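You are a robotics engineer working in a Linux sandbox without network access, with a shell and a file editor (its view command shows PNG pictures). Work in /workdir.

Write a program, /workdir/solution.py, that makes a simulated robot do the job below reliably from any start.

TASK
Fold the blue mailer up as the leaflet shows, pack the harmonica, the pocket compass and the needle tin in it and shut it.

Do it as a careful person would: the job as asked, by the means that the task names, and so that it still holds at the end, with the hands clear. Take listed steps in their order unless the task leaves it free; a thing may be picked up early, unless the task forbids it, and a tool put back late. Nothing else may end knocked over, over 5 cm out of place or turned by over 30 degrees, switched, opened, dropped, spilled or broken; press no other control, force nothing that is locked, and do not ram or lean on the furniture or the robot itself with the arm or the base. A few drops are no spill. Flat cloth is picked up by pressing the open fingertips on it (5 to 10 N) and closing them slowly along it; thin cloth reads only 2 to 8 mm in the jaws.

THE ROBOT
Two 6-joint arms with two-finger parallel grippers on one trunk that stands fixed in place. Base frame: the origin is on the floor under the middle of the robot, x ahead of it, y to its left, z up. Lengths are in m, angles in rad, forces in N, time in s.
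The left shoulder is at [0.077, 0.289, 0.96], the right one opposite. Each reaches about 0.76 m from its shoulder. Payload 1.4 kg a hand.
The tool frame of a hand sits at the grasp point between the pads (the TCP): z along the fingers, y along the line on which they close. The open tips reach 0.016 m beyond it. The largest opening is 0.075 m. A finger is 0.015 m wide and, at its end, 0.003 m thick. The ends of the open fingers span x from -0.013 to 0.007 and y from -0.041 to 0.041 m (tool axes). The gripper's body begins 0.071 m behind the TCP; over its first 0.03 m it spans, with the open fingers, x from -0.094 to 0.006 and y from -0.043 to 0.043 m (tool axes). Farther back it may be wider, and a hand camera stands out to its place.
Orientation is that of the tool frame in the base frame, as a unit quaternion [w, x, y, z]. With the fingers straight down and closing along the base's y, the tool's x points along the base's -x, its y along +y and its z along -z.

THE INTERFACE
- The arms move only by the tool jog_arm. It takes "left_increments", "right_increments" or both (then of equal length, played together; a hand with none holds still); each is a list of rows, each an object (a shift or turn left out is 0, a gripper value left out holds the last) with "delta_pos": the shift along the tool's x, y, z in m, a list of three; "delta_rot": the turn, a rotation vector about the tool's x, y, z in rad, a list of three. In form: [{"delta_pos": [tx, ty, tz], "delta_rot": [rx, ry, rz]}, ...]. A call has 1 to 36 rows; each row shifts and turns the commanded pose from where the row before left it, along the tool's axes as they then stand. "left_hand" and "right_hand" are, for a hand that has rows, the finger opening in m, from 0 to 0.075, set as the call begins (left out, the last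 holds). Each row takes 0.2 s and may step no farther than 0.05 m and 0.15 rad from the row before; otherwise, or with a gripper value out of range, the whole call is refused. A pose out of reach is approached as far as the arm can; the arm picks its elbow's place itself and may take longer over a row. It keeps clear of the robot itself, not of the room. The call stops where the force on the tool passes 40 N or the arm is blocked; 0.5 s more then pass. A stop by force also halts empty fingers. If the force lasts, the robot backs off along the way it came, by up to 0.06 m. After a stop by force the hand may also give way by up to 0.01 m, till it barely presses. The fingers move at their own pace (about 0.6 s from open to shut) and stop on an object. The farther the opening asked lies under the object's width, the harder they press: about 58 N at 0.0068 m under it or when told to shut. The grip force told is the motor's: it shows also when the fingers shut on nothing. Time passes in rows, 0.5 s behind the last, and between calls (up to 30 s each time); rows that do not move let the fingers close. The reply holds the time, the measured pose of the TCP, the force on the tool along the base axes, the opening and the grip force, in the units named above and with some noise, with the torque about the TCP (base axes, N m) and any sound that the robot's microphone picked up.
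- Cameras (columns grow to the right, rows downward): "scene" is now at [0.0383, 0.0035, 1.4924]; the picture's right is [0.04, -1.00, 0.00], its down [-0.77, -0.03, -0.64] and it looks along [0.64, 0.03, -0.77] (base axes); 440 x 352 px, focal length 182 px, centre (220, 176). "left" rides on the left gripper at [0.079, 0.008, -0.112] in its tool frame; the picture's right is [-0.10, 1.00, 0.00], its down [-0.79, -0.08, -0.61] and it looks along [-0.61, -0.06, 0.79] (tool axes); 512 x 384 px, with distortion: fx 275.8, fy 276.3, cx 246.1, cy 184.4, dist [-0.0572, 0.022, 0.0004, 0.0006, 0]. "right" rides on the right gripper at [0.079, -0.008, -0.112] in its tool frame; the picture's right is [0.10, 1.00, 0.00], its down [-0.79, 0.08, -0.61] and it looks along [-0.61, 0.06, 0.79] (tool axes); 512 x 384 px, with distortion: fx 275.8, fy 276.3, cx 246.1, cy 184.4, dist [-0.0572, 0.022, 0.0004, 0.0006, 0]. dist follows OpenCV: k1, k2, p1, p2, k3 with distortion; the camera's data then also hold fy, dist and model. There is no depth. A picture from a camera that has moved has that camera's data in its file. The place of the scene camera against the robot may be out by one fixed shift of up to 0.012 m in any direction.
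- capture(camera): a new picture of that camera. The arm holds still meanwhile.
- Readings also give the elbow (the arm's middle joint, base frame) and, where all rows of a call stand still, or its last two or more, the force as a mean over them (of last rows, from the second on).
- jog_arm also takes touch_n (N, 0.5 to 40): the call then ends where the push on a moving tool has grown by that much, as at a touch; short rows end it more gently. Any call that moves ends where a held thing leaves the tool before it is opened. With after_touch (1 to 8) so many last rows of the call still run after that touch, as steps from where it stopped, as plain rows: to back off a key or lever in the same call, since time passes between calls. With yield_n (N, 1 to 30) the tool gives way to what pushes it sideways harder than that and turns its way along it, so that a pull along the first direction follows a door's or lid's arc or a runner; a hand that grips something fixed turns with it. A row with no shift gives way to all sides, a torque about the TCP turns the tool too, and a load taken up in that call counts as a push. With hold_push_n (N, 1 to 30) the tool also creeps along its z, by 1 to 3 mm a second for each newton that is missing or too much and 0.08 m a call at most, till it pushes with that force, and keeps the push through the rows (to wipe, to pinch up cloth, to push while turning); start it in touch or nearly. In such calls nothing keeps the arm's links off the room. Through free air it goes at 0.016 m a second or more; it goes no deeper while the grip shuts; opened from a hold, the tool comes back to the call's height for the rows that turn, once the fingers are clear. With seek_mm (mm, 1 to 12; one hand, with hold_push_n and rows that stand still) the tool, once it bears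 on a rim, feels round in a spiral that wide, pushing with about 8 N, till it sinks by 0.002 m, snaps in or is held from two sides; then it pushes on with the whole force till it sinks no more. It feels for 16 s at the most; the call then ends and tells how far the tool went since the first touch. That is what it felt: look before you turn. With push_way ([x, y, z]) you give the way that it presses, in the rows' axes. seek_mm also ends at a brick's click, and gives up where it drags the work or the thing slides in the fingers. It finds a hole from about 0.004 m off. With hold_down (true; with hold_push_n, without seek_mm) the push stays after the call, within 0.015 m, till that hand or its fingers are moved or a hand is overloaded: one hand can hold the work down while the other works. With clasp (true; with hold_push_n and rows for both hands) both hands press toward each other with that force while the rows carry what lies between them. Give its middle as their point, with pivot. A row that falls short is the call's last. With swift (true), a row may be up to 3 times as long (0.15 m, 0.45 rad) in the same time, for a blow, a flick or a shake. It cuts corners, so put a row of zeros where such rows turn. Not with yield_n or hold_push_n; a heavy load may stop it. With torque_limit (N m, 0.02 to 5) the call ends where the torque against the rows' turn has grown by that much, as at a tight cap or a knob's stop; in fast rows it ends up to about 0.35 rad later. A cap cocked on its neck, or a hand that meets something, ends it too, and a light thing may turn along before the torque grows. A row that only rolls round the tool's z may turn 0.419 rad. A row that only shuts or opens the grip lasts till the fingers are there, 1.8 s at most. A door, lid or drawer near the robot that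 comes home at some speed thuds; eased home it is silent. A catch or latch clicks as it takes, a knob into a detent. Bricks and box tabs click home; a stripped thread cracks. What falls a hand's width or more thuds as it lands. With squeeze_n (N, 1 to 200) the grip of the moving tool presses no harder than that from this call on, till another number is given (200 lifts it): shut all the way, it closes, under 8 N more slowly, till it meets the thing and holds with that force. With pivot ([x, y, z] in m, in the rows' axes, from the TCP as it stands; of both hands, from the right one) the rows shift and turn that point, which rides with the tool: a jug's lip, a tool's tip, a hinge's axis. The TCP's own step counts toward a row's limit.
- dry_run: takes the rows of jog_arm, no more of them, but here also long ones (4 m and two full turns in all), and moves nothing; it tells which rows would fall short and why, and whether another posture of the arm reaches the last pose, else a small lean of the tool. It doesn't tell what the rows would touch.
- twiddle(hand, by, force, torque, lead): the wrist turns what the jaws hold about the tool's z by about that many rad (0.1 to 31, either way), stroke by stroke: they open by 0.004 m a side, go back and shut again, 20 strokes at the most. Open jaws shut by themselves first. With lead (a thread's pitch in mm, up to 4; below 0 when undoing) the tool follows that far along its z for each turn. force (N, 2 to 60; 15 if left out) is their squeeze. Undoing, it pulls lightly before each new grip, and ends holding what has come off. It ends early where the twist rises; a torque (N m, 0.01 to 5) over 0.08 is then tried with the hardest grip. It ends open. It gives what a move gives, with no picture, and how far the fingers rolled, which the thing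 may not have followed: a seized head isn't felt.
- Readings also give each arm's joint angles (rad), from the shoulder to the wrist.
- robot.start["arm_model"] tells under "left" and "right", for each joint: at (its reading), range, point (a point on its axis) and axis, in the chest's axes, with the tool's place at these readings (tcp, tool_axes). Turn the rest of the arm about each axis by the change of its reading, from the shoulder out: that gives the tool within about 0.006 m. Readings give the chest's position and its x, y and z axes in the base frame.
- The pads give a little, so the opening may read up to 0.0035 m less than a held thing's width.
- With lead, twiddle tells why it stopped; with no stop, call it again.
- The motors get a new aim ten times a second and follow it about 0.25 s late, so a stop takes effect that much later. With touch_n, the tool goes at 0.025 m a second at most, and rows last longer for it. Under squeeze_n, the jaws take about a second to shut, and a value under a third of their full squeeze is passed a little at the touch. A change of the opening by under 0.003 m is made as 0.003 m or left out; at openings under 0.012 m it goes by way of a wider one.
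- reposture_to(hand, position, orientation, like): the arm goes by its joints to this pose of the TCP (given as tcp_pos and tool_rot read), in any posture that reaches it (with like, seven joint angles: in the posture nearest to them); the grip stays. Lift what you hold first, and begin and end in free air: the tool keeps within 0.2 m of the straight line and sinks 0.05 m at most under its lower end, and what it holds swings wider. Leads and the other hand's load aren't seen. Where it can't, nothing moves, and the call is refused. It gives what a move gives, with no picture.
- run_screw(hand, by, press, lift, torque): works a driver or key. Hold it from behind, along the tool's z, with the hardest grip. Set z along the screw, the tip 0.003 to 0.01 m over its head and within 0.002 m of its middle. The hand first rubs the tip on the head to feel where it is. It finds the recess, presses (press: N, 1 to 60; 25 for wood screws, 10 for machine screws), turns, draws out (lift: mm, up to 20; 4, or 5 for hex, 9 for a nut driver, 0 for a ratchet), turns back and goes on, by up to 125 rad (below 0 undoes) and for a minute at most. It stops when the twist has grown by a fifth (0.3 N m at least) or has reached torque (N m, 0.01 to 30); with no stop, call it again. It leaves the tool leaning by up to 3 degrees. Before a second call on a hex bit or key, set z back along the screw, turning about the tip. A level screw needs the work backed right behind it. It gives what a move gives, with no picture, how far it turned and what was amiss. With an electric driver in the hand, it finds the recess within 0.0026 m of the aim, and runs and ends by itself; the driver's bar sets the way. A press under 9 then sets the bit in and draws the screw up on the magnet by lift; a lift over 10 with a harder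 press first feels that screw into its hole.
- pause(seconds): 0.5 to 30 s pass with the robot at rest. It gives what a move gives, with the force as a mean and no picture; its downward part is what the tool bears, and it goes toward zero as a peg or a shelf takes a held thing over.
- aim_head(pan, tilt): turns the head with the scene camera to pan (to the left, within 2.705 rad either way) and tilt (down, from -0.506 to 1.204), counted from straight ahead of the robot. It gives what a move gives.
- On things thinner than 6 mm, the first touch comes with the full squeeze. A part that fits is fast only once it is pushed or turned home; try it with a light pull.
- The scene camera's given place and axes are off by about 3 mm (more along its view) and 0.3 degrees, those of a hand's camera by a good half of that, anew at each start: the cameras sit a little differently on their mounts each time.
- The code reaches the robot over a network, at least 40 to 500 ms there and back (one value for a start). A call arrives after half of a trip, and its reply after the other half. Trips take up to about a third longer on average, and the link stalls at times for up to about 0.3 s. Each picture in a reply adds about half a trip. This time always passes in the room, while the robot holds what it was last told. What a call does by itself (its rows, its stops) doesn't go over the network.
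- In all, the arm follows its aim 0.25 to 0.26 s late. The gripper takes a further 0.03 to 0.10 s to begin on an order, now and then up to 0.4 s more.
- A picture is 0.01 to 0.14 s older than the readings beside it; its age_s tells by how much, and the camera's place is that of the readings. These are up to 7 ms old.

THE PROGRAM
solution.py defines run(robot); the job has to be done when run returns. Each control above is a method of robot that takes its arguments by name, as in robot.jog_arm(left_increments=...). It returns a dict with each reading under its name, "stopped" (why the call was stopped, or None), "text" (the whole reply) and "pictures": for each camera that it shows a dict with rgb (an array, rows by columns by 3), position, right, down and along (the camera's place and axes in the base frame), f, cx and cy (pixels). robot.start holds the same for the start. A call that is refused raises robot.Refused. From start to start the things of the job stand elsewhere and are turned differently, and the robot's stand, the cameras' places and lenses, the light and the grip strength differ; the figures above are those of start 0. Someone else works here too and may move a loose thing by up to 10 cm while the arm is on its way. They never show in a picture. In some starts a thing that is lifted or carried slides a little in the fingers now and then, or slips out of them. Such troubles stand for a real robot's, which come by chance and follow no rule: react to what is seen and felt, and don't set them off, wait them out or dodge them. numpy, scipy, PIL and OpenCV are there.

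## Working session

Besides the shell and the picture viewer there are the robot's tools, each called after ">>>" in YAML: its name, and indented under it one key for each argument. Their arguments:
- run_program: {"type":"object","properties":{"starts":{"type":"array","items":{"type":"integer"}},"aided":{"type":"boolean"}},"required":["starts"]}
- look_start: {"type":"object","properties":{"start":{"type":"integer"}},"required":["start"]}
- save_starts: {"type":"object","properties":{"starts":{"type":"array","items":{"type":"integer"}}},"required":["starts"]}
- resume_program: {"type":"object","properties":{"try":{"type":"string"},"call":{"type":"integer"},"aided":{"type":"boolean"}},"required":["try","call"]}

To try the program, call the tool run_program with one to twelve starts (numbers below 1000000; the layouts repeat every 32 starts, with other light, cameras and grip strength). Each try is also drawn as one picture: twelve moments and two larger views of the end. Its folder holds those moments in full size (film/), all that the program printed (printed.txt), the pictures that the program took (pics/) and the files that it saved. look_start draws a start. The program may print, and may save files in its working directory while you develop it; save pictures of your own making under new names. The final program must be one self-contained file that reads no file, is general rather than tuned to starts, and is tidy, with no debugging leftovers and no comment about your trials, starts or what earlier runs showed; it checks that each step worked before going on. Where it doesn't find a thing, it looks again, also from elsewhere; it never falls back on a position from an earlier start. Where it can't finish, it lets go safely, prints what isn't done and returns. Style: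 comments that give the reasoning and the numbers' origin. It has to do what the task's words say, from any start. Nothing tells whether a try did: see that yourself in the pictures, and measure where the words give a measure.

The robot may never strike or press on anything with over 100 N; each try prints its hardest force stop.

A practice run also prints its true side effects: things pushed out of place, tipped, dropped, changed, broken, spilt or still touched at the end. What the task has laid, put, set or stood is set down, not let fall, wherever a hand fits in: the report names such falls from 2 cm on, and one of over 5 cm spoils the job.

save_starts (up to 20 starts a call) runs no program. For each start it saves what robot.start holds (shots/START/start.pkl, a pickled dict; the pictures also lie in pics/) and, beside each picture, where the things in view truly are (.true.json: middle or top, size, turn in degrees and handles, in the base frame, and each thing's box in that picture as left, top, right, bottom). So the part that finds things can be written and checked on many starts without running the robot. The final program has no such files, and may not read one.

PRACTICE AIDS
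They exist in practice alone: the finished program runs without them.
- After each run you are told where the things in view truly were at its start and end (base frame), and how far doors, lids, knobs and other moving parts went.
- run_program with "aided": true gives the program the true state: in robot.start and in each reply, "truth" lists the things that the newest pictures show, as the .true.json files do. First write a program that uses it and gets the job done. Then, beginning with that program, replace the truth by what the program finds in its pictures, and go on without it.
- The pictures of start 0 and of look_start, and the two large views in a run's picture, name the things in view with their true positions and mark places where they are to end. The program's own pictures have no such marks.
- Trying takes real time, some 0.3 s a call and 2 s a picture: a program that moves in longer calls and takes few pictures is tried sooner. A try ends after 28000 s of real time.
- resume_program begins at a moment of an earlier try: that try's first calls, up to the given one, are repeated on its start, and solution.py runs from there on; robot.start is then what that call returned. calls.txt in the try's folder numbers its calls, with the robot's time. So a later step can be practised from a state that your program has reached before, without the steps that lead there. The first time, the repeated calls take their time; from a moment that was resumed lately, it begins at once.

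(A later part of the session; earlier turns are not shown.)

```bash
cd /workdir && sed -n 1,240p dev/m_job.py
```

```text
FLEX = 0.2 * MM


class Job:
    def __init__(self, robot):
        self.robot = robot
        self.body = Body(robot)
        self.left, self.right = self.arms = self.body.arms
        self.eyes = {arm.hand: Camera(robot.start, arm.hand, arm) for arm in self.arms}
        self.head = Camera(robot.start, 'scene')
        self.box = None

    def look(self, arm=None):
        camera = self.eyes[arm.hand] if arm else self.head
        return View(camera, self.robot.capture(camera=camera.name)['pictures'][camera.name])

    def travel(self, arm, pos, rot, tip=(0, 0, 0), opening=None):
        """Take a hand through free air to a pose. Where the direct way passes close by something, try detours
        that back out from the start and come in to the goal from above, from the side or from the robot."""
        tree = cKDTree(self.box.cloud() if self.box else np.zeros((1, 3)))
        other, way = self.body.other(arm).balls(), Way(arm, tip)
        goal = arm.posture(pos, rot, way.tip)
        widest = max(arm.gap, opening or 0)

        def judge(postures):
            balls = np.array([arm.balls(q, widest) for q in [way.q] + arm.between([way.q, *postures])])
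            gaps = np.minimum(tree.query(balls[..., :3], distance_upper_bound=0.08)[0], balls[..., 2] - TABLE + 0.008) - balls[..., 3]
            gaps = np.minimum(gaps.min(1), [room_between(b, other) - 0.008 for b in balls])
            # 30 mm are wanted, as the hand trails its aim; near the ends, only as much as can be won there.
            rows = np.arange(len(gaps))
            wanted = np.minimum(0.03, np.minimum(gaps[0] + 0.008 * rows, gaps[-1] + 0.008 * rows[::-1]))
            return (wanted - gaps).max() + 1e-4 * len(gaps), (gaps - np.minimum(0.004, wanted - 0.004)).min(), postures

        def detour(q, random):
            at, axes = arm.pose(q)
            shift = unit(random.random(4) ** 2 @ [-axes[:, 2], UP, (0, arm.side, 0), (-1, 0, 0)]) * random.uniform(0.03, 0.15)
            return arm.chain.solve(at + shift, axes, q, 0.05, rounds=6)[0]

        best, random = judge([goal]), np.random.default_rng(0)
        for attempt in range(80):
            if best[0] < 0.007 + 2e-4 * attempt:
                break
            vias = [detour(q, random) for q in (way.q, goal) if random.random() < 0.8]
            best = min(best, judge(vias + [goal]), key=lambda judged: judged[0])
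        if best[0] > 0.015: print('   travel', arm.hand, attempt, best[:2])
        if best[1] < 0:
            raise Trouble('the %s hand finds no free way' % arm.hand)
        self.body.follow(way.through(best[2]), openings=None if opening is None else {arm: opening})

    def aside(self, *arms):
        for arm in arms:
            self.travel(arm, np.array([0.30, 0.36 * arm.side, 0.97]), rot_z(-15 * arm.side) @ DOWN)

    def survey(self):
        body = self.body
        self.aside(*self.arms)
        body.settle(*self.arms)
        self.robot.aim_head(pan=0.0, tilt=1.05)
        views = [self.look()]
        box, share = search_flat(views[0], (0.43, 0.0), 0.3, np.arange(-180, 180, 4))
        prior = box.folded({})
        for reach in (4, 3, 2):
            mark_edges(views[0], box, reach)
            fit(box, views, doubts_of(0.02, 5), prior, reach / 4, slack=0)
        middle = box.point((45, 0, 0))
        for arm in self.arms:
            for x, y, z, yaw, pitch, lean in [(0.32, 0.14, 0.93, -35, 0, 0), (0.26, 0.05, 0.88, -15, 10, 0), (0.30, 0.0, 0.90, 0, 20, 25),
                                              (0.42, 0.16, 0.90, -80, 10, 0), (0.50, 0.14, 0.90, -110, 0, -20), (0.40, 0.14, 0.84, -90, 45, 0),
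                                              (0.36, 0.20, 0.84, -60, 25, 0), (0.36, 0.0, 0.84, 0, 10, 45), (0.30, -0.05, 0.95, 20, 10, 30)]:
                rot = rot_x(-lean * arm.side) @ rot_z(yaw * arm.side) @ rot_y(-pitch) @ DOWN
                pos = np.array([x + (middle[0] - 0.47) / 2, y * arm.side + middle[1] / 2, z])
                try:
                    way = Way(arm).swing(pos, rot)
                except Trouble as e:
                    print(e)
                    continue
                body.follow(way)
                body.settle(arm, within=3 * MM, rounds=1)
                views.append(self.look(arm))
                align(views[-1], box)
            self.aside(arm)
        calibrate(box, views)
        for arm in self.arms:
            tie_fingertips([view for view in views if view.camera.arm is arm])
        self.box = box
        return views

    # ---- looking at the mailer

    def measure(self, *arms, shift=4 * MM, yaw=2.0, creases=None, fold=0.5, reach=(8, 5, 3)):
        """Fit the mailer anew to pictures by these hands (None: the head)."""
        views, prior = [self.look(arm) for arm in arms], self.box.folded({})
        for pixels in reach:
            for view in views:
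                mark_edges(view, self.box, pixels if view.camera.arm else max(2, pixels // 2))
            doubts = fit(self.box, views, doubts_of(shift, yaw, fold, creases), prior, pixels / 4)
        self.views = views
        return doubts

    def hand(self, arm, lean=0.0, pitch=0.0, spin=0.0):
        """A hand's orientation, square to the mailer: its wrist leans to its own side and pitches toward the robot."""
        square = (self.box.yaw + 45) % 90 - 45
        return rot_z(square) @ rot_x(-lean * arm.side) @ rot_y(-pitch) @ rot_z(-spin * arm.side) @ DOWN

    def outreach(self, arm, point):
        """Fingers down with the camera toward the arm's foot, pitched as far as the reach needs."""
        away = point[:2] - arm.chain.point[0, :2]
        pitch = np.interp(np.linalg.norm(away), (0.40, 0.63), (5, 42))
        return rot_z(np.arctan2(away[1], away[0]) / DEG) @ rot_y(-pitch) @ DOWN

    # ---- sliding the flat blank

    def slide(self, goal):
        """One stroke: a fingertip of each hand presses on the blank and both carry it to the goal."""
        box, body = self.box, self.body
        stages = [Mailer(*(np.array([box.x, box.y, box.yaw]) * (1 - s) + s * np.array([goal.x, goal.y, goal.yaw])))
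                  for s in np.linspace(0, 1, 5)]
        spots = np.array([(u, v, CARD) for u in range(-100, 251, 10) for v in range(-200, 201, 10)
                          if abs(v) <= (200 if abs(u) <= 30 else 110 if abs(u) <= 80 else 60)])
        tracks = np.array([stage.point(spots) for stage in stages])
        paths = {}
        for arm in self.arms:
            cost = np.linalg.norm(tracks[..., :2] - (0.40, 0.17 * arm.side), axis=2).max(0)
            cost += 5 * np.maximum(0.35 - tracks[..., 0].min(0), 0)
            paths[arm] = tracks[:, cost.argmin()]
        tip = (4, 0, 14)
        body.follow(*(Way(arm, tip).swing(path[0] + 0.05 * UP, self.outreach(arm, path[0])).by(-0.042 * UP, speed=0.012)
                      for arm, path in paths.items()), openings=dict.fromkeys(self.arms, 0.0))
        body.follow(*(Way(arm, tip).to(path[0], speed=0.004).to(push=-7 * UP, rows=2) for arm, path in paths.items()))
        ways = [Way(arm, tip) for arm in paths]
        rows = int(max(np.linalg.norm(path[1] - path[0]) for path in paths.values()) / 0.008) + 1
        for way, path in zip(ways, paths.values()):
            way.to(push=-7 * UP + 4 * unit(path[1] - path[0]), rows=2)
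            for before, point in zip(path, path[1:]):
                way.to(point, self.outreach(way.arm, point), push=-7 * UP + 4 * unit(point - before), rows=rows)
        body.follow(*ways)
        for arm in self.arms: show(arm, 'slid')
        lags = [arm.lag()[:3] * (1, 1, 0) for arm in self.arms]
        ways = [Way(arm, tip) for arm in self.arms]
        body.follow(*(way.by(-lag, push=-7 * UP, rows=2).to(push=np.zeros(3), rows=2).by(0.05 * UP, speed=0.012) for way, lag in zip(ways, lags)))
        self.box = goal

    def find_flat(self):
        view = self.look()
        self.box, share = search_flat(view, (self.box.x, self.box.y), 0.1, self.box.yaw + np.arange(-30, 31, 3))
        self.measure(None, shift=0.02, yaw=5, fold=0)

    # ---- folding

    def hold(self, arm, spot, panel='floor', lean=35, pitch=10, force=22, brace=5, via=None):
        """Press the shut fingers on a panel that lies on the table, braced against the other hand's push."""
        point = self.box.point((*spot, CARD), panel)
        rot, tip = self.hand(arm, lean, pitch), (5, 3 * arm.side, 14)
        self.body.follow(Way(arm, tip).swing(point + (0.1 * UP if via is None else via), rot).to(point + 0.012 * UP, speed=0.02), openings={arm: 0})
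        self.body.settle(arm, within=2 * MM, rounds=2)
        ahead = -arm.side * self.hand(arm)[:, 1]
        self.body.follow(Way(arm, tip).to(point, speed=0.005).to(push=-force * UP + brace * ahead, rows=4))

    def unhold(self, arm):
        lag = arm.lag()[:3] * (1, 1, 0)
        self.body.follow(Way(arm, arm.tip / MM).by(-lag, push=np.zeros(3), rows=3).by(0.1 * UP, speed=0.02))

    def arc(self, arm, tip, stations, chunk=3, extra=0.0):
        """Follow stations (point, orientation, way of yielding, push), making up for the lag after every few."""
        for first in range(0, len(stations), chunk):
            way = Way(arm, tip)
            for point, rot, normal, push in stations[first:first + chunk]:
                way.to(point, rot, push=push + extra * normal)
            self.body.follow(way)
            lag = arm.lag()[:3]
            self.trace.append((lag @ normal / MM, extra))
            if np.linalg.norm(lag) > 0.022:
                return None
            extra += arm.lacking(normal)[0]
        return extra

    def lift(self, arm, name, spot, angle, moment, pitch=0.0, end_on=12.0, spring=21):
        """Raise a flat panel: a pad presses end-on against its cut edge and carries it up by friction."""
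        body, panel = self.body, PANELS[name]
        gap, lean = 30, 8
        tip = (1, gap / 2 * arm.side, 14)
        spot = np.array([*spot, 0.0])
        radius = (spot - panel.hinge) @ panel.outward * MM
        body.follow(Way(arm, tip).swing(self.box.point(spot + 10 * panel.outward + 70 * UP, name), self.hand(arm, lean, pitch)),
                    openings={arm: gap * MM})
        body.settle(arm, within=3 * MM, rounds=1)
        self.measure(arm, shift=8 * MM, yaw=3)
        box, rot = self.box, self.hand(arm, lean, pitch)
        outward = box.way(panel.outward, name)
        start = box.point(spot, name)
        body.follow(Way(arm, tip).to(start + 0.007 * (outward + UP), rot, speed=0.015))
        body.settle(arm, within=2 * MM, rounds=2)
        body.follow(Way(arm, tip).to(start + 0.005 * outward, push=-3 * UP, speed=0.004)
                    .to(start, push=-3 * UP - 5 * outward, rows=3).to(push=-3 * UP - end_on * outward, rows=3).to(push=-end_on * outward, rows=2))
        brief(arm, 'on edge', box)

        def station(fold, share):
            bent = box.folded({name: fold})
            along, normal = bent.way(panel.outward, name), bent.way(UP, name)
            return bent.point(spot, name), rot, normal, normal * share * moment / radius - end_on * along

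        self.trace = []
        extra = self.arc(arm, tip, [station(fold, min(1, fold / spring)) for fold in np.arange(2, angle + 1, 2)])
        self.look(arm)
        brief(arm, 'lifted', box, short(name)); print(np.array(self.trace).T)
        # Back down along the elastic part, so that the flap doesn't snap.
        if extra is not None:
            self.arc(arm, tip, [station(angle - spring * s, 1 - s) for s in np.linspace(0.2, 1, 5)], 5)
        self.box = box.folded({name: angle - spring})
        along = self.box.way(panel.outward, name)
        body.follow(Way(arm, tip).to(push=np.zeros(3), rows=3).by(0.025 * along, speed=0.01).by(0.03 * UP, speed=0.02))

    def grip_of(self, arm, box, name, spot, pitch=0.0):
        """The pose of a hand that takes a panel by its faces from its free edge."""
        along, normal = -box.way(PANELS[name].outward, name), box.way(UP, name)
        across = cross(normal, along)
        normal, across = (normal, across) if across[0] < 0 else (-normal, -across)
        return box.point((*spot, CARD / 2), name), np.array([across, normal, along]).T @ rot_y(-pitch)

    def scoop(self, arm, name, spot, pitch, opening=0.026, least=36):
        """Take a low flap by its faces: the lower finger goes under its edge and lifts it into line with the jaws."""
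        body, box, tip = self.body, self.box, (0, 0, 14)
        raised = box.folded({name: max(box.folds[name], least)})
        pos, rot = self.grip_of(arm, raised, name, spot, pitch)
        outward = box.folded({name: 0}).way(PANELS[name].outward, name)
        under = box.point((*spot, 0), name) + 0.006 * outward
        under[2] = max(TABLE + 0.007, under[2] - 0.008)
        under += opening / 2 * raised.way(UP, name)
        body.follow(Way(arm, tip).swing(under + 0.04 * outward + 0.05 * UP, rot).to(under + 0.03 * outward, speed=0.012), openings={arm: opening})
        body.settle(arm, within=2 * MM, rounds=2)
        body.follow(Way(arm, tip).to(under, speed=0.006).to(pos, speed=0.005))
        body.settle(arm, within=1.5 * MM, rounds=2)
        self.look(arm)
        self.close_on(arm, raised, name)

    def close_on(self, arm, box, name, first=0.008):
        self.body.rest(arm, opening=first)
        self.body.rest(arm, rows=3, opening=0)
```

```bash
cd /workdir && sed -n 240,450p dev/m_job.py; cat dev/x_util.py dev/log.py
```

```text
        self.body.rest(arm, rows=3, opening=0)
        pos, rot = arm.pose(arm.q_aim, np.array([0, 0, 14]) * MM)
        self.box = box
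        self.held = name, box.local(pos, name), box.frame(name)[0].T @ rot

    def carry(self, arm, states, pivot, push=lambda box: np.zeros(3)):
        """Take the pinched panel through these states of the mailer; the push acts at a pivot on that panel."""
        name, spot, rot = self.held
        way = Way(arm, rot.T @ (np.array(pivot) - spot) + (0, 0, 14))
        for box in states:
            way.to(box.point(pivot, name), box.frame(name)[0] @ rot, push=push(box))
        self.body.follow(way)
        self.box = states[-1]

    def bend(self, arm, angle, moment, back=21):
        """Fold the pinched panel about its crease, which is pressed on the table."""
        name = self.held[0]
        panel, box = PANELS[name], self.box
        axis, start = box.way(panel.axis, name), box.folds[name]
        pivot = panel.hinge + panel.axis * ((self.held[1] - panel.hinge) @ panel.axis)
        self.carry(arm, [box.folded({name: a}) for a in np.linspace(start, angle, int(abs(angle - start) / 4) + 2)], pivot,
                   lambda b: np.r_[-6 * UP, axis * moment * min(1, (b.folds[name] - start + 10) / 21)])
        show(arm, 'bent', box)
        self.body.catch_up(arm, np.r_[0, 0, 0, axis], most=0.6)
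        self.look(arm); show(arm, 'bent ' + ang(short(name)), box)
        self.carry(arm, [box.folded({name: angle - a}) for a in np.linspace(0, back, 6)], pivot,
                   lambda b: np.r_[-6 * UP, axis * moment * (1 - (angle - b.folds[name]) / back)])

    def let_go(self, arm, opening=0.03):
        body = self.body
        body.follow(Way(arm, arm.tip / MM).by(-arm.lag()[:3], push=np.zeros(6), rows=2))
        body.rest(arm, rows=2, opening=opening)
        way = Way(arm)
        body.follow(way.by(-0.05 * way.rot[:, 2], speed=0.015))

    def steer(self, arm, tip, stations, most, chunk=2, extra=None, watch=None):
        """Follow stations (point, orientation, push, ways of yielding). After every few, add the push that is
        lacking along each of these ways, up to the most given for it."""
        extra = np.zeros(len(most)) if extra is None else extra
        for first in range(0, len(stations), chunk):
            way = Way(arm, tip)
            for point, rot, push, ways in stations[first:first + chunk]:
                push = six(push) + extra @ [six(way) for way in ways]
                way.to(point + FLEX * push[:3], rot, push=push)
            self.body.follow(way)
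            if watch: watch(first + chunk - 1)
            extra = np.clip(extra + 0.8 * arm.lacking(*ways), -np.array(most), most)
        return extra

    def tilt_up(self, arm, name, spot, angle, pitch=8, seconds=0, watch=None, height=None, under_way=None):
        """Slide one finger's pad under a flap whose edge is off the table, and raise it."""
        box, body, gap = self.box, self.body, 40
        tip = (3, gap / 2 * arm.side, 16)
        outward = box.folded({name: 0}).way(PANELS[name].outward, name)
        under = box.point((*spot, 0), name) + 0.008 * outward
        under[2] = max(TABLE + 0.004, under[2] - 0.008) if height is None else TABLE + height
        body.follow(Way(arm, tip).swing(under + 0.035 * outward + 0.05 * UP, self.hand(arm, 53, pitch))
                    .to(under + 0.025 * outward, speed=0.012), openings={arm: gap * MM})
        body.settle(arm, within=1.5 * MM, rounds=2)
        body.follow(Way(arm, tip).to(under, speed=0.005))
        if under_way:
            under_way()

        def station(fold):
            bent = box.folded({name: fold})
            normal, along = bent.way(UP, name), bent.way(PANELS[name].outward, name)
            return bent.point((*spot, 0), name), self.hand(arm, np.interp(fold, (0, 120), (53, 38)), pitch), 3 * normal, [normal, along]

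        folds = np.r_[np.arange(box.folds[name], angle, 4), [angle] * 6]
        extra = self.steer(arm, tip, [station(fold) for fold in folds], (9, 2.5), watch=watch)
        if seconds:
            self.robot.pause(seconds=seconds)
        self.steer(arm, tip, [station(fold) for fold in np.arange(angle, 0.65 * angle, -5)], (9, 2.5), extra=extra)
        body.follow(Way(arm, tip).to(station(0.4 * angle)[0] + 0.01 * outward, push=np.zeros(6), speed=0.008).by(0.035 * outward, speed=0.01))

    def push_wall(self, arm, name, v, angle, radius=48, seconds=15, lean=35, watch=None):
        """Push a wall that stands at 40 degrees or more past upright with the shut fingertips."""
        box, body, tip, panel = self.box, self.body, (3, -2 * arm.side, 16), PANELS[name]
        spot = (panel.hinge + radius * panel.outward)[0], v, 0
        outward, rest = box.way(panel.outward), box.folds[name]

        def station(fold):
            bent = box.folded({name: fold})
            push = bent.way(UP, name) * np.clip((fold - rest) / 4, 0, 4)
            return bent.point(spot, name), self.hand(arm, np.interp(fold, (70, 120), (56, lean)), 10), push, [bent.way(UP, name), bent.way(panel.outward, name)]

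        start, rot = station(rest - 25)[:2]
        far = 0.17 if name == 'back wall' else 0.05
        body.follow(Way(arm, tip).to(start + (far + 0.03) * outward + 0.02 * UP, rot, speed=0.02), openings={arm: 0})
        body.follow(Way(arm, tip).to(start + far * outward, speed=0.02).to(start, speed=0.01))
        extra = self.steer(arm, tip, [station(fold) for fold in np.r_[np.arange(rest - 20, angle, 5), [angle] * 6]], (9, 2.5), watch=watch)
        self.robot.pause(seconds=seconds)
        if watch: watch(0);watch(0)
        self.steer(arm, tip, [station(fold) for fold in np.arange(angle, 95, -5)], (9, 2.5), extra=extra)
        body.follow(Way(arm, tip).to(station(70)[0] + 0.03 * outward, push=np.zeros(6), speed=0.008))

    def pinch_front(self, arm, v=45, lean=30):
        """Take the standing front wall from above, the hand leaning away along it."""
        body, tip, name = self.body, (0, 0, 14), 'front wall'
        upright = self.box.folded({name: 90})
        rot = rot_z(upright.yaw) @ rot_x(-lean * arm.side) @ rot_z(-90 * arm.side) @ DOWN
        pos = upright.point((-90, v * arm.side, CARD / 2), name)
        body.follow(Way(arm, tip).swing(pos - 0.075 * rot[:, 2], rot), openings={arm: 0.036})
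        body.settle(arm, within=2 * MM, rounds=2)
        body.follow(Way(arm, tip).to(pos, speed=0.012))
        body.settle(arm, within=1.5 * MM, rounds=2)
        self.close_on(arm, upright, name)

    def move_to(self, arm, goal):
        box = self.box
        start, end = (np.array([m.x, m.y, m.yaw]) for m in (box, goal))
        count = int(max(abs(end - start)[2] / 3, np.linalg.norm((end - start)[:2]) / 0.01)) + 2
        self.carry(arm, [Mailer(*at, box.folds) for at in np.linspace(start, end, count)], self.held[1])
        self.body.settle(arm, within=1.5 * MM, rounds=3)

    def press_down(self, arm, force):
        self.body.follow(Way(arm, (0, 0, 14)).to(push=-force * UP, rows=3))

    def push_ear(self, arm, name, angle=145, seconds=12, watch=None):
        box, body, tip, panel = self.box, self.body, (1, 0, 11), PANELS[name]
        back = panel.parent == 'back wall'
        spot = 72 * (1 if back else -1), 123 * arm.side, -4

        def station(fold):
            bent = box.folded({name: fold})
            late = np.clip((fold - 90) / 50, 0, 1)
            rot = self.hand(arm, 52, 27 - (3 if back else 12) * late)
            normal = bent.way(UP, name)
            return bent.point(spot, name), rot, normal * np.clip(fold / 12, 0, 1.0), [normal, bent.way(panel.outward, name)]

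        start, rot = station(-20)[:2]
        outward = box.way(panel.outward)
        body.follow(Way(arm, tip).swing(start + 0.05 * outward + 0.04 * UP, rot).to(start, speed=0.012), openings={arm: 0})
        body.settle(arm, within=2 * MM, rounds=2)
        extra = self.steer(arm, tip, [station(fold) for fold in np.r_[np.arange(-14, angle, 6), [angle] * 6]], (5, 2.5), watch=watch)
        self.robot.pause(seconds=seconds)
        self.steer(arm, tip, [station(fold) for fold in np.arange(angle, 75, -7)], (5, 2.5), extra=extra)
        body.follow(Way(arm, tip).to(station(60)[0], push=np.zeros(6), speed=0.008).by(0.05 * outward + 0.03 * UP, speed=0.012))

    def roll_box(self, arm, angle):
        """Tip the pinched mailer about the edge of its floor on the holder's side."""
        name, spot, rot = self.held
        edge, spin = self.box.point((0, 88 * arm.side, 0)), turn(self.box.way((1, 0, 0)), -angle * arm.side * DEG)
        pos, rot = edge + spin @ (self.box.point(spot, name) - edge), spin @ self.box.frame(name)[0] @ rot
        self.body.follow(Way(arm, (0, 0, 14)).to(push=np.zeros(6), rows=2).to(pos + angle * MM * UP, rot, rows=4))
        self.body.settle(arm, within=1.5 * MM, rounds=2)

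    def roll_in(self, arm, watch=None):
        box, body, side, gap = self.box, self.body, arm.side, 50
        tip = (2, -side * gap / 2, 15)

        def station(v, w, lean, force, slope):
            normal = box.way((0, side * np.sin(slope * DEG), -np.cos(slope * DEG)))
            along = box.way((0, -side * np.cos(slope * DEG), -np.sin(slope * DEG)))
            return box.point((-5, side * v, w)), self.hand(arm, lean, 28), force * normal, [normal, along]

        keys = [(88.3 + 108 * np.cos(a * DEG), 108 * np.sin(a * DEG), 52, 1.5 * min(1, (a - 30) / 40), a - 180) for a in range(30, 91, 5)]
        keys += [(v, w, lean, 3, slope) for v, w, lean, slope in np.vstack([np.linspace(a, b, 5)[1:] for a, b in (
            ((88, 108, 52, -90), (70, 102, 50, -68)), ((70, 102, 50, -68), (55, 91, 45, -45)), ((55, 91, 45, -45), (47, 78, 34, -22)),
            ((47, 78, 34, -22), (44.7, 66, 25, 0)), ((44.7, 66, 25, 0), (42, 50, 15, 20)), ((42, 50, 15, 20), (40.5, 35, 6, 35)))])]
        stations = [station(*key) for key in keys]
        start, rot = stations[0][:2]
        body.follow(Way(arm, tip).to(start + box.way((0, 0.04 * side, 0.01)), rot, speed=0.015).to(start, speed=0.01), openings={arm: gap * MM})
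        body.settle(arm, within=2 * MM, rounds=2)
        self.steer(arm, tip, stations + stations[-1:] * 4, (9, 2.5), watch=watch)
        tip, rot = (2, 0, 15), self.hand(arm, 0, 28)
        body.follow(Way(arm, tip).to(box.point((-5, side * 72, 33)), rot, push=-2 * UP, rows=3), openings={arm: 0.036})
        body.follow(Way(arm, tip).to(box.point((-5, side * 82, 32)), rot, push=-1 * UP, rows=3), openings={arm: 0.022})
        body.heard = ''
        body.rest(arm, rows=3, opening=0)
        body.follow(Way(arm, tip).to(push=-13 * UP, rows=3))
        top = arm.pose()[0][2]
        for squeeze in (12, 8, 5):
            body.rest(arm, rows=3, opening=0, squeeze_n=squeeze)
            if watch: watch(squeeze);watch(squeeze)
            if top - arm.pose()[0][2] > 0.008:
                break
        body.follow(Way(arm, tip).by(-arm.lag()[:3], push=np.zeros(3), rows=3))
        body.rest(arm, rows=2, opening=0.03, squeeze_n=200)
        way = Way(arm)
        body.follow(way.by(-0.1 * way.rot[:, 2], speed=0.015))
        self.box = box.folded({arm.hand + name: 90 for name in (' outer wall', ' wall top', ' inner wall')})
        return 'click' in body.heard

    def pinch_side(self, arm, u=-5, pitch=28):
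        body, tip, box = self.body, (0, 0, 14), self.box
        pos, rot = box.point((u, 85 * arm.side, 32)), self.hand(arm, 0, pitch)
        body.follow(Way(arm, tip).swing(pos - 0.075 * rot[:, 2], rot), openings={arm: 0.04})
        body.settle(arm, within=2 * MM, rounds=2)
        body.follow(Way(arm, tip).to(pos, speed=0.012))
        body.settle(arm, within=1.5 * MM, rounds=2)
        self.close_on(arm, box, 'floor', 0.016)

    def pinch_ear(self, arm):
        """Take the folded back ear from above and bear down on it, which sets the back wall upright."""
        body, tip, name, box = self.body, (0, 0, 14), arm.hand + ' back ear', self.box
        upright = box.folded({'back wall': 90, name: 90})
        spot = np.array([82, 115 * arm.side, CARD / 2])
        rot = upright.frame(name)[0].T @ self.hand(arm, 0, 40)
        box = box.folded({name: 90})
        pos, rot = box.point(spot, name), box.frame(name)[0] @ rot
        body.follow(Way(arm, tip).swing(pos - 0.075 * rot[:, 2], rot), openings={arm: 0.036})
        body.settle(arm, within=2 * MM, rounds=2)
        body.follow(Way(arm, tip).to(pos, speed=0.012))
        body.settle(arm, within=1.5 * MM, rounds=2)
        self.close_on(arm, box, name)
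        self.carry(arm, [box.folded({'back wall': a}) for a in np.linspace(box.folds['back wall'], 90, 7)], self.held[1])

np.set_printoptions(precision=1,suppress=True,linewidth=200)
def C(a): return np.cos(a*DEG)
def S(a): return np.sin(a*DEG)
def show(arm,tag='',M=None):
    p,R=arm.pose(tip=arm.tip);Q=M.frame()[0].T if M else np.eye(3);lag=arm.lag()
    print(tag,arm.hand[0],'at',M.local(p) if M else p*1000,'lag',Q@lag[:3]*1000,Q@lag[3:]/DEG,'push',Q@arm.push[:3],'F',Q@arm.force,'gap %.1f'%(arm.gap*1000))
def short(k): return ''.join(w[0] for w in k.split())
def tfolds(): return {t['name'][12:]:t['now'] for t in ROBOT.truth.values() if 'now' in t and t['name'].startswith('blue mailer ')}
def ang(*names):
    T={short(k):v for k,v in tfolds().items()}
    m=ROBOT.truth.get('blue mailer')
    return ' '.join('%s=%s'%(n,T.get(n)) for n in (names or T))+(' | %s %s %s'%(m['centre'],m['yaw'],m['tilt']) if m else '')
def tmailer(M):
    m=ROBOT.truth['blue mailer']
    y=(m['yaw']+90-M.yaw+90)%180-90+M.yaw
    return Mailer(m['centre'][0],m['centre'][1],y,{**M.folds,**tfolds()})
def overlay(view,M,name=None,k=2):
    im=cv2.resize(view.rgb[:,:,::-1].copy(),None,fx=k,fy=k,interpolation=cv2.INTER_CUBIC)
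    for n,p in PANELS.items():
        e=np.roll(p.outline,-1,axis=0)
        rim=np.concatenate([np.linspace(a,b,6,endpoint=False) for a,b in zip(p.outline,e)])
        px=view.project(M.point(rim+UP*CARD/2,n))
        cv2.polylines(im,[np.round((np.clip(px,-3e3,3e3)+.5)*k*8-4).astype(np.int32)],True,(0,255,255),1,cv2.LINE_AA,3)
    if view.marks is not None:
        for p in view.marks[2]: cv2.circle(im,tuple(np.round((p+.5)*k*8-4).astype(int).tolist()),10,(0,0,255),-1,cv2.LINE_AA,3)
    if view.camera.arm: im=im[::-1,::-1].copy()
    if name: cv2.imwrite(name,im)
    return im
def stat(J,*n):
    T=tmailer(J.box);M=J.box
    print('   est %.1f %.1f %.1f'%(M.x*1e3,M.y*1e3,M.yaw),' '.join('%s=%.1f'%(short(k),v) for k,v in M.folds.items() if abs(v)>3),'\n   tru %.0f %.0f %.0f'%(T.x*1e3,T.y*1e3,T.yaw),' '.join('%s=%.1f'%(short(k),v) for k,v in T.folds.items() if abs(v)>1))
def brief(arm,tag,M,*names):
    p,R=arm.pose(tip=arm.tip);Q=M.frame()[0].T
    print(tag,M.local(p),'F',Q@arm.force,' '.join('%s'%tfolds().get(n) for n in CREASES if short(n) in names))
def cheat(J,*arms):
    for a in arms: J.look(a)
    J.box=J.box.folded(tfolds())

def watcher(J,arm,names,every=2,cam=None):
    n=[0]
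    def w(i):
        n[0]+=1
        if n[0]%every: return
        J.look(cam or arm);Q=J.box.frame()[0].T;p,_=arm.pose(tip=arm.tip)
        print(i,ang(*names).split('|')[0],'at',J.box.local(p).round().astype(int),'push',Q@arm.push[:3],'lag',(Q@arm.lag()[:3]*1e3).round().astype(int))
    return w
def between(box,names,*keys,step=5):
    out=[]
    for a,b in zip(keys,keys[1:]):
        a,b=np.array(a,float),np.array(b,float);n=max(1,int(np.ceil(np.abs(b-a).max()/step)))
        out+=[box.folded(dict(zip(names,a+(b-a)*s))) for s in np.arange(1,n+1)/n]
    return out

import pickle as _pickle, base64 as _b64, zlib as _zlib, traceback as _tb
class Logged:
    """dev only: counts calls"""
    def __init__(s, robot, n=0):
        s.r = robot; s.start = robot.start; s.Refused = robot.Refused; s.n = n; s.last = robot.start; s.truth = {}
    def __getattr__(s, n):
        if n.startswith('__'): raise AttributeError(n)
        f = getattr(s.r, n)
        def g(**k):
            s.n += 1
            r = f(**k); s.last = r
            for t in r.get('truth', []): s.truth[t['name']] = t
            if 'left_ft_force' in r:
                import sys
                f_ = sys._getframe(1); who = []
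                while f_ and len(who) < 12:
                    if f_.f_code.co_name not in ('send', 'follow', 'run', '<genexpr>'): who.append('%s:%d' % (f_.f_code.co_name, f_.f_lineno))
                    if f_.f_code.co_name in ('main', 'work'): break
                    f_ = f_.f_back
                with open('log.txt', 'a') as o:
                    o.write('%d %.1f %s%s L%s %.1f R%s %.1f %s\n' % (s.n, r['t'], 'l' * ('left_increments' in k), 'r' * ('right_increments' in k), np.round(r['left_ft_force']).astype(int), r['left_finger_gap'] * 1e3,
                            np.round(r['right_ft_force']).astype(int), r['right_finger_gap'] * 1e3, '<'.join(who[:3])))
            return r
        return g
def _dump(o):
    if isinstance(o, (Arm, Body, Camera, Mailer, Chain, Job)) or type(o).__name__ in ('Thing',):
        return o
class _P(_pickle.Pickler):
    def persistent_id(s, o):
        if isinstance(o, Logged): return 'robot'
        if isinstance(o, type) and globals().get(o.__name__) is o and o.__module__ == __name__: return 'cls:' + o.__name__
class _U(_pickle.Unpickler):
    def persistent_load(s, k):
        return s.robot if k == 'robot' else globals()[k[4:]]
def checkpoint(job, name):
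    import io
    job.body.reply = None
    f = io.BytesIO(); _P(f).dump(job)
    n = job.body.robot.n
    open('state_%s.txt' % name, 'w').write('%d %s' % (n, _b64.b64encode(_zlib.compress(f.getvalue())).decode()))
    print('== checkpoint', name, 'call', n, 't', job.body.robot.last.get('t'))
def keep(name,obj):
    import io
    f=io.BytesIO();_P(f).dump(obj);open(name+'.pk','wb').write(f.getvalue())
def load(path):
    import io
    u=_U(io.BytesIO(open(path,'rb').read()));u.robot=None;return u.load()
def _gs(s):
    d=dict(s.__dict__);d['rgb']=cv2.imencode('.png',s.rgb)[1];d.pop('blueness',None);return d
def _ss(s,d):
    s.__dict__.update(d);s.rgb=cv2.imdecode(d['rgb'],1)
    red, _, blue = np.moveaxis(s.rgb.astype(np.float32), 2, 0);s.blueness = (blue - red) / (blue + red + 20)
View.__getstate__=_gs;View.__setstate__=_ss
def run(robot):
    import io
    if RESUME:
        n, blob = RESUME.split()
        robot = Logged(robot, int(n))
        u = _U(io.BytesIO(_zlib.decompress(_b64.b64decode(blob)))); u.robot = robot
        job = u.load()
    else:
        robot = Logged(robot); job = Job(robot)
    global ROBOT; ROBOT = robot
    try: main(job)
    except Trouble: print(_tb.format_exc()[-900:])
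```

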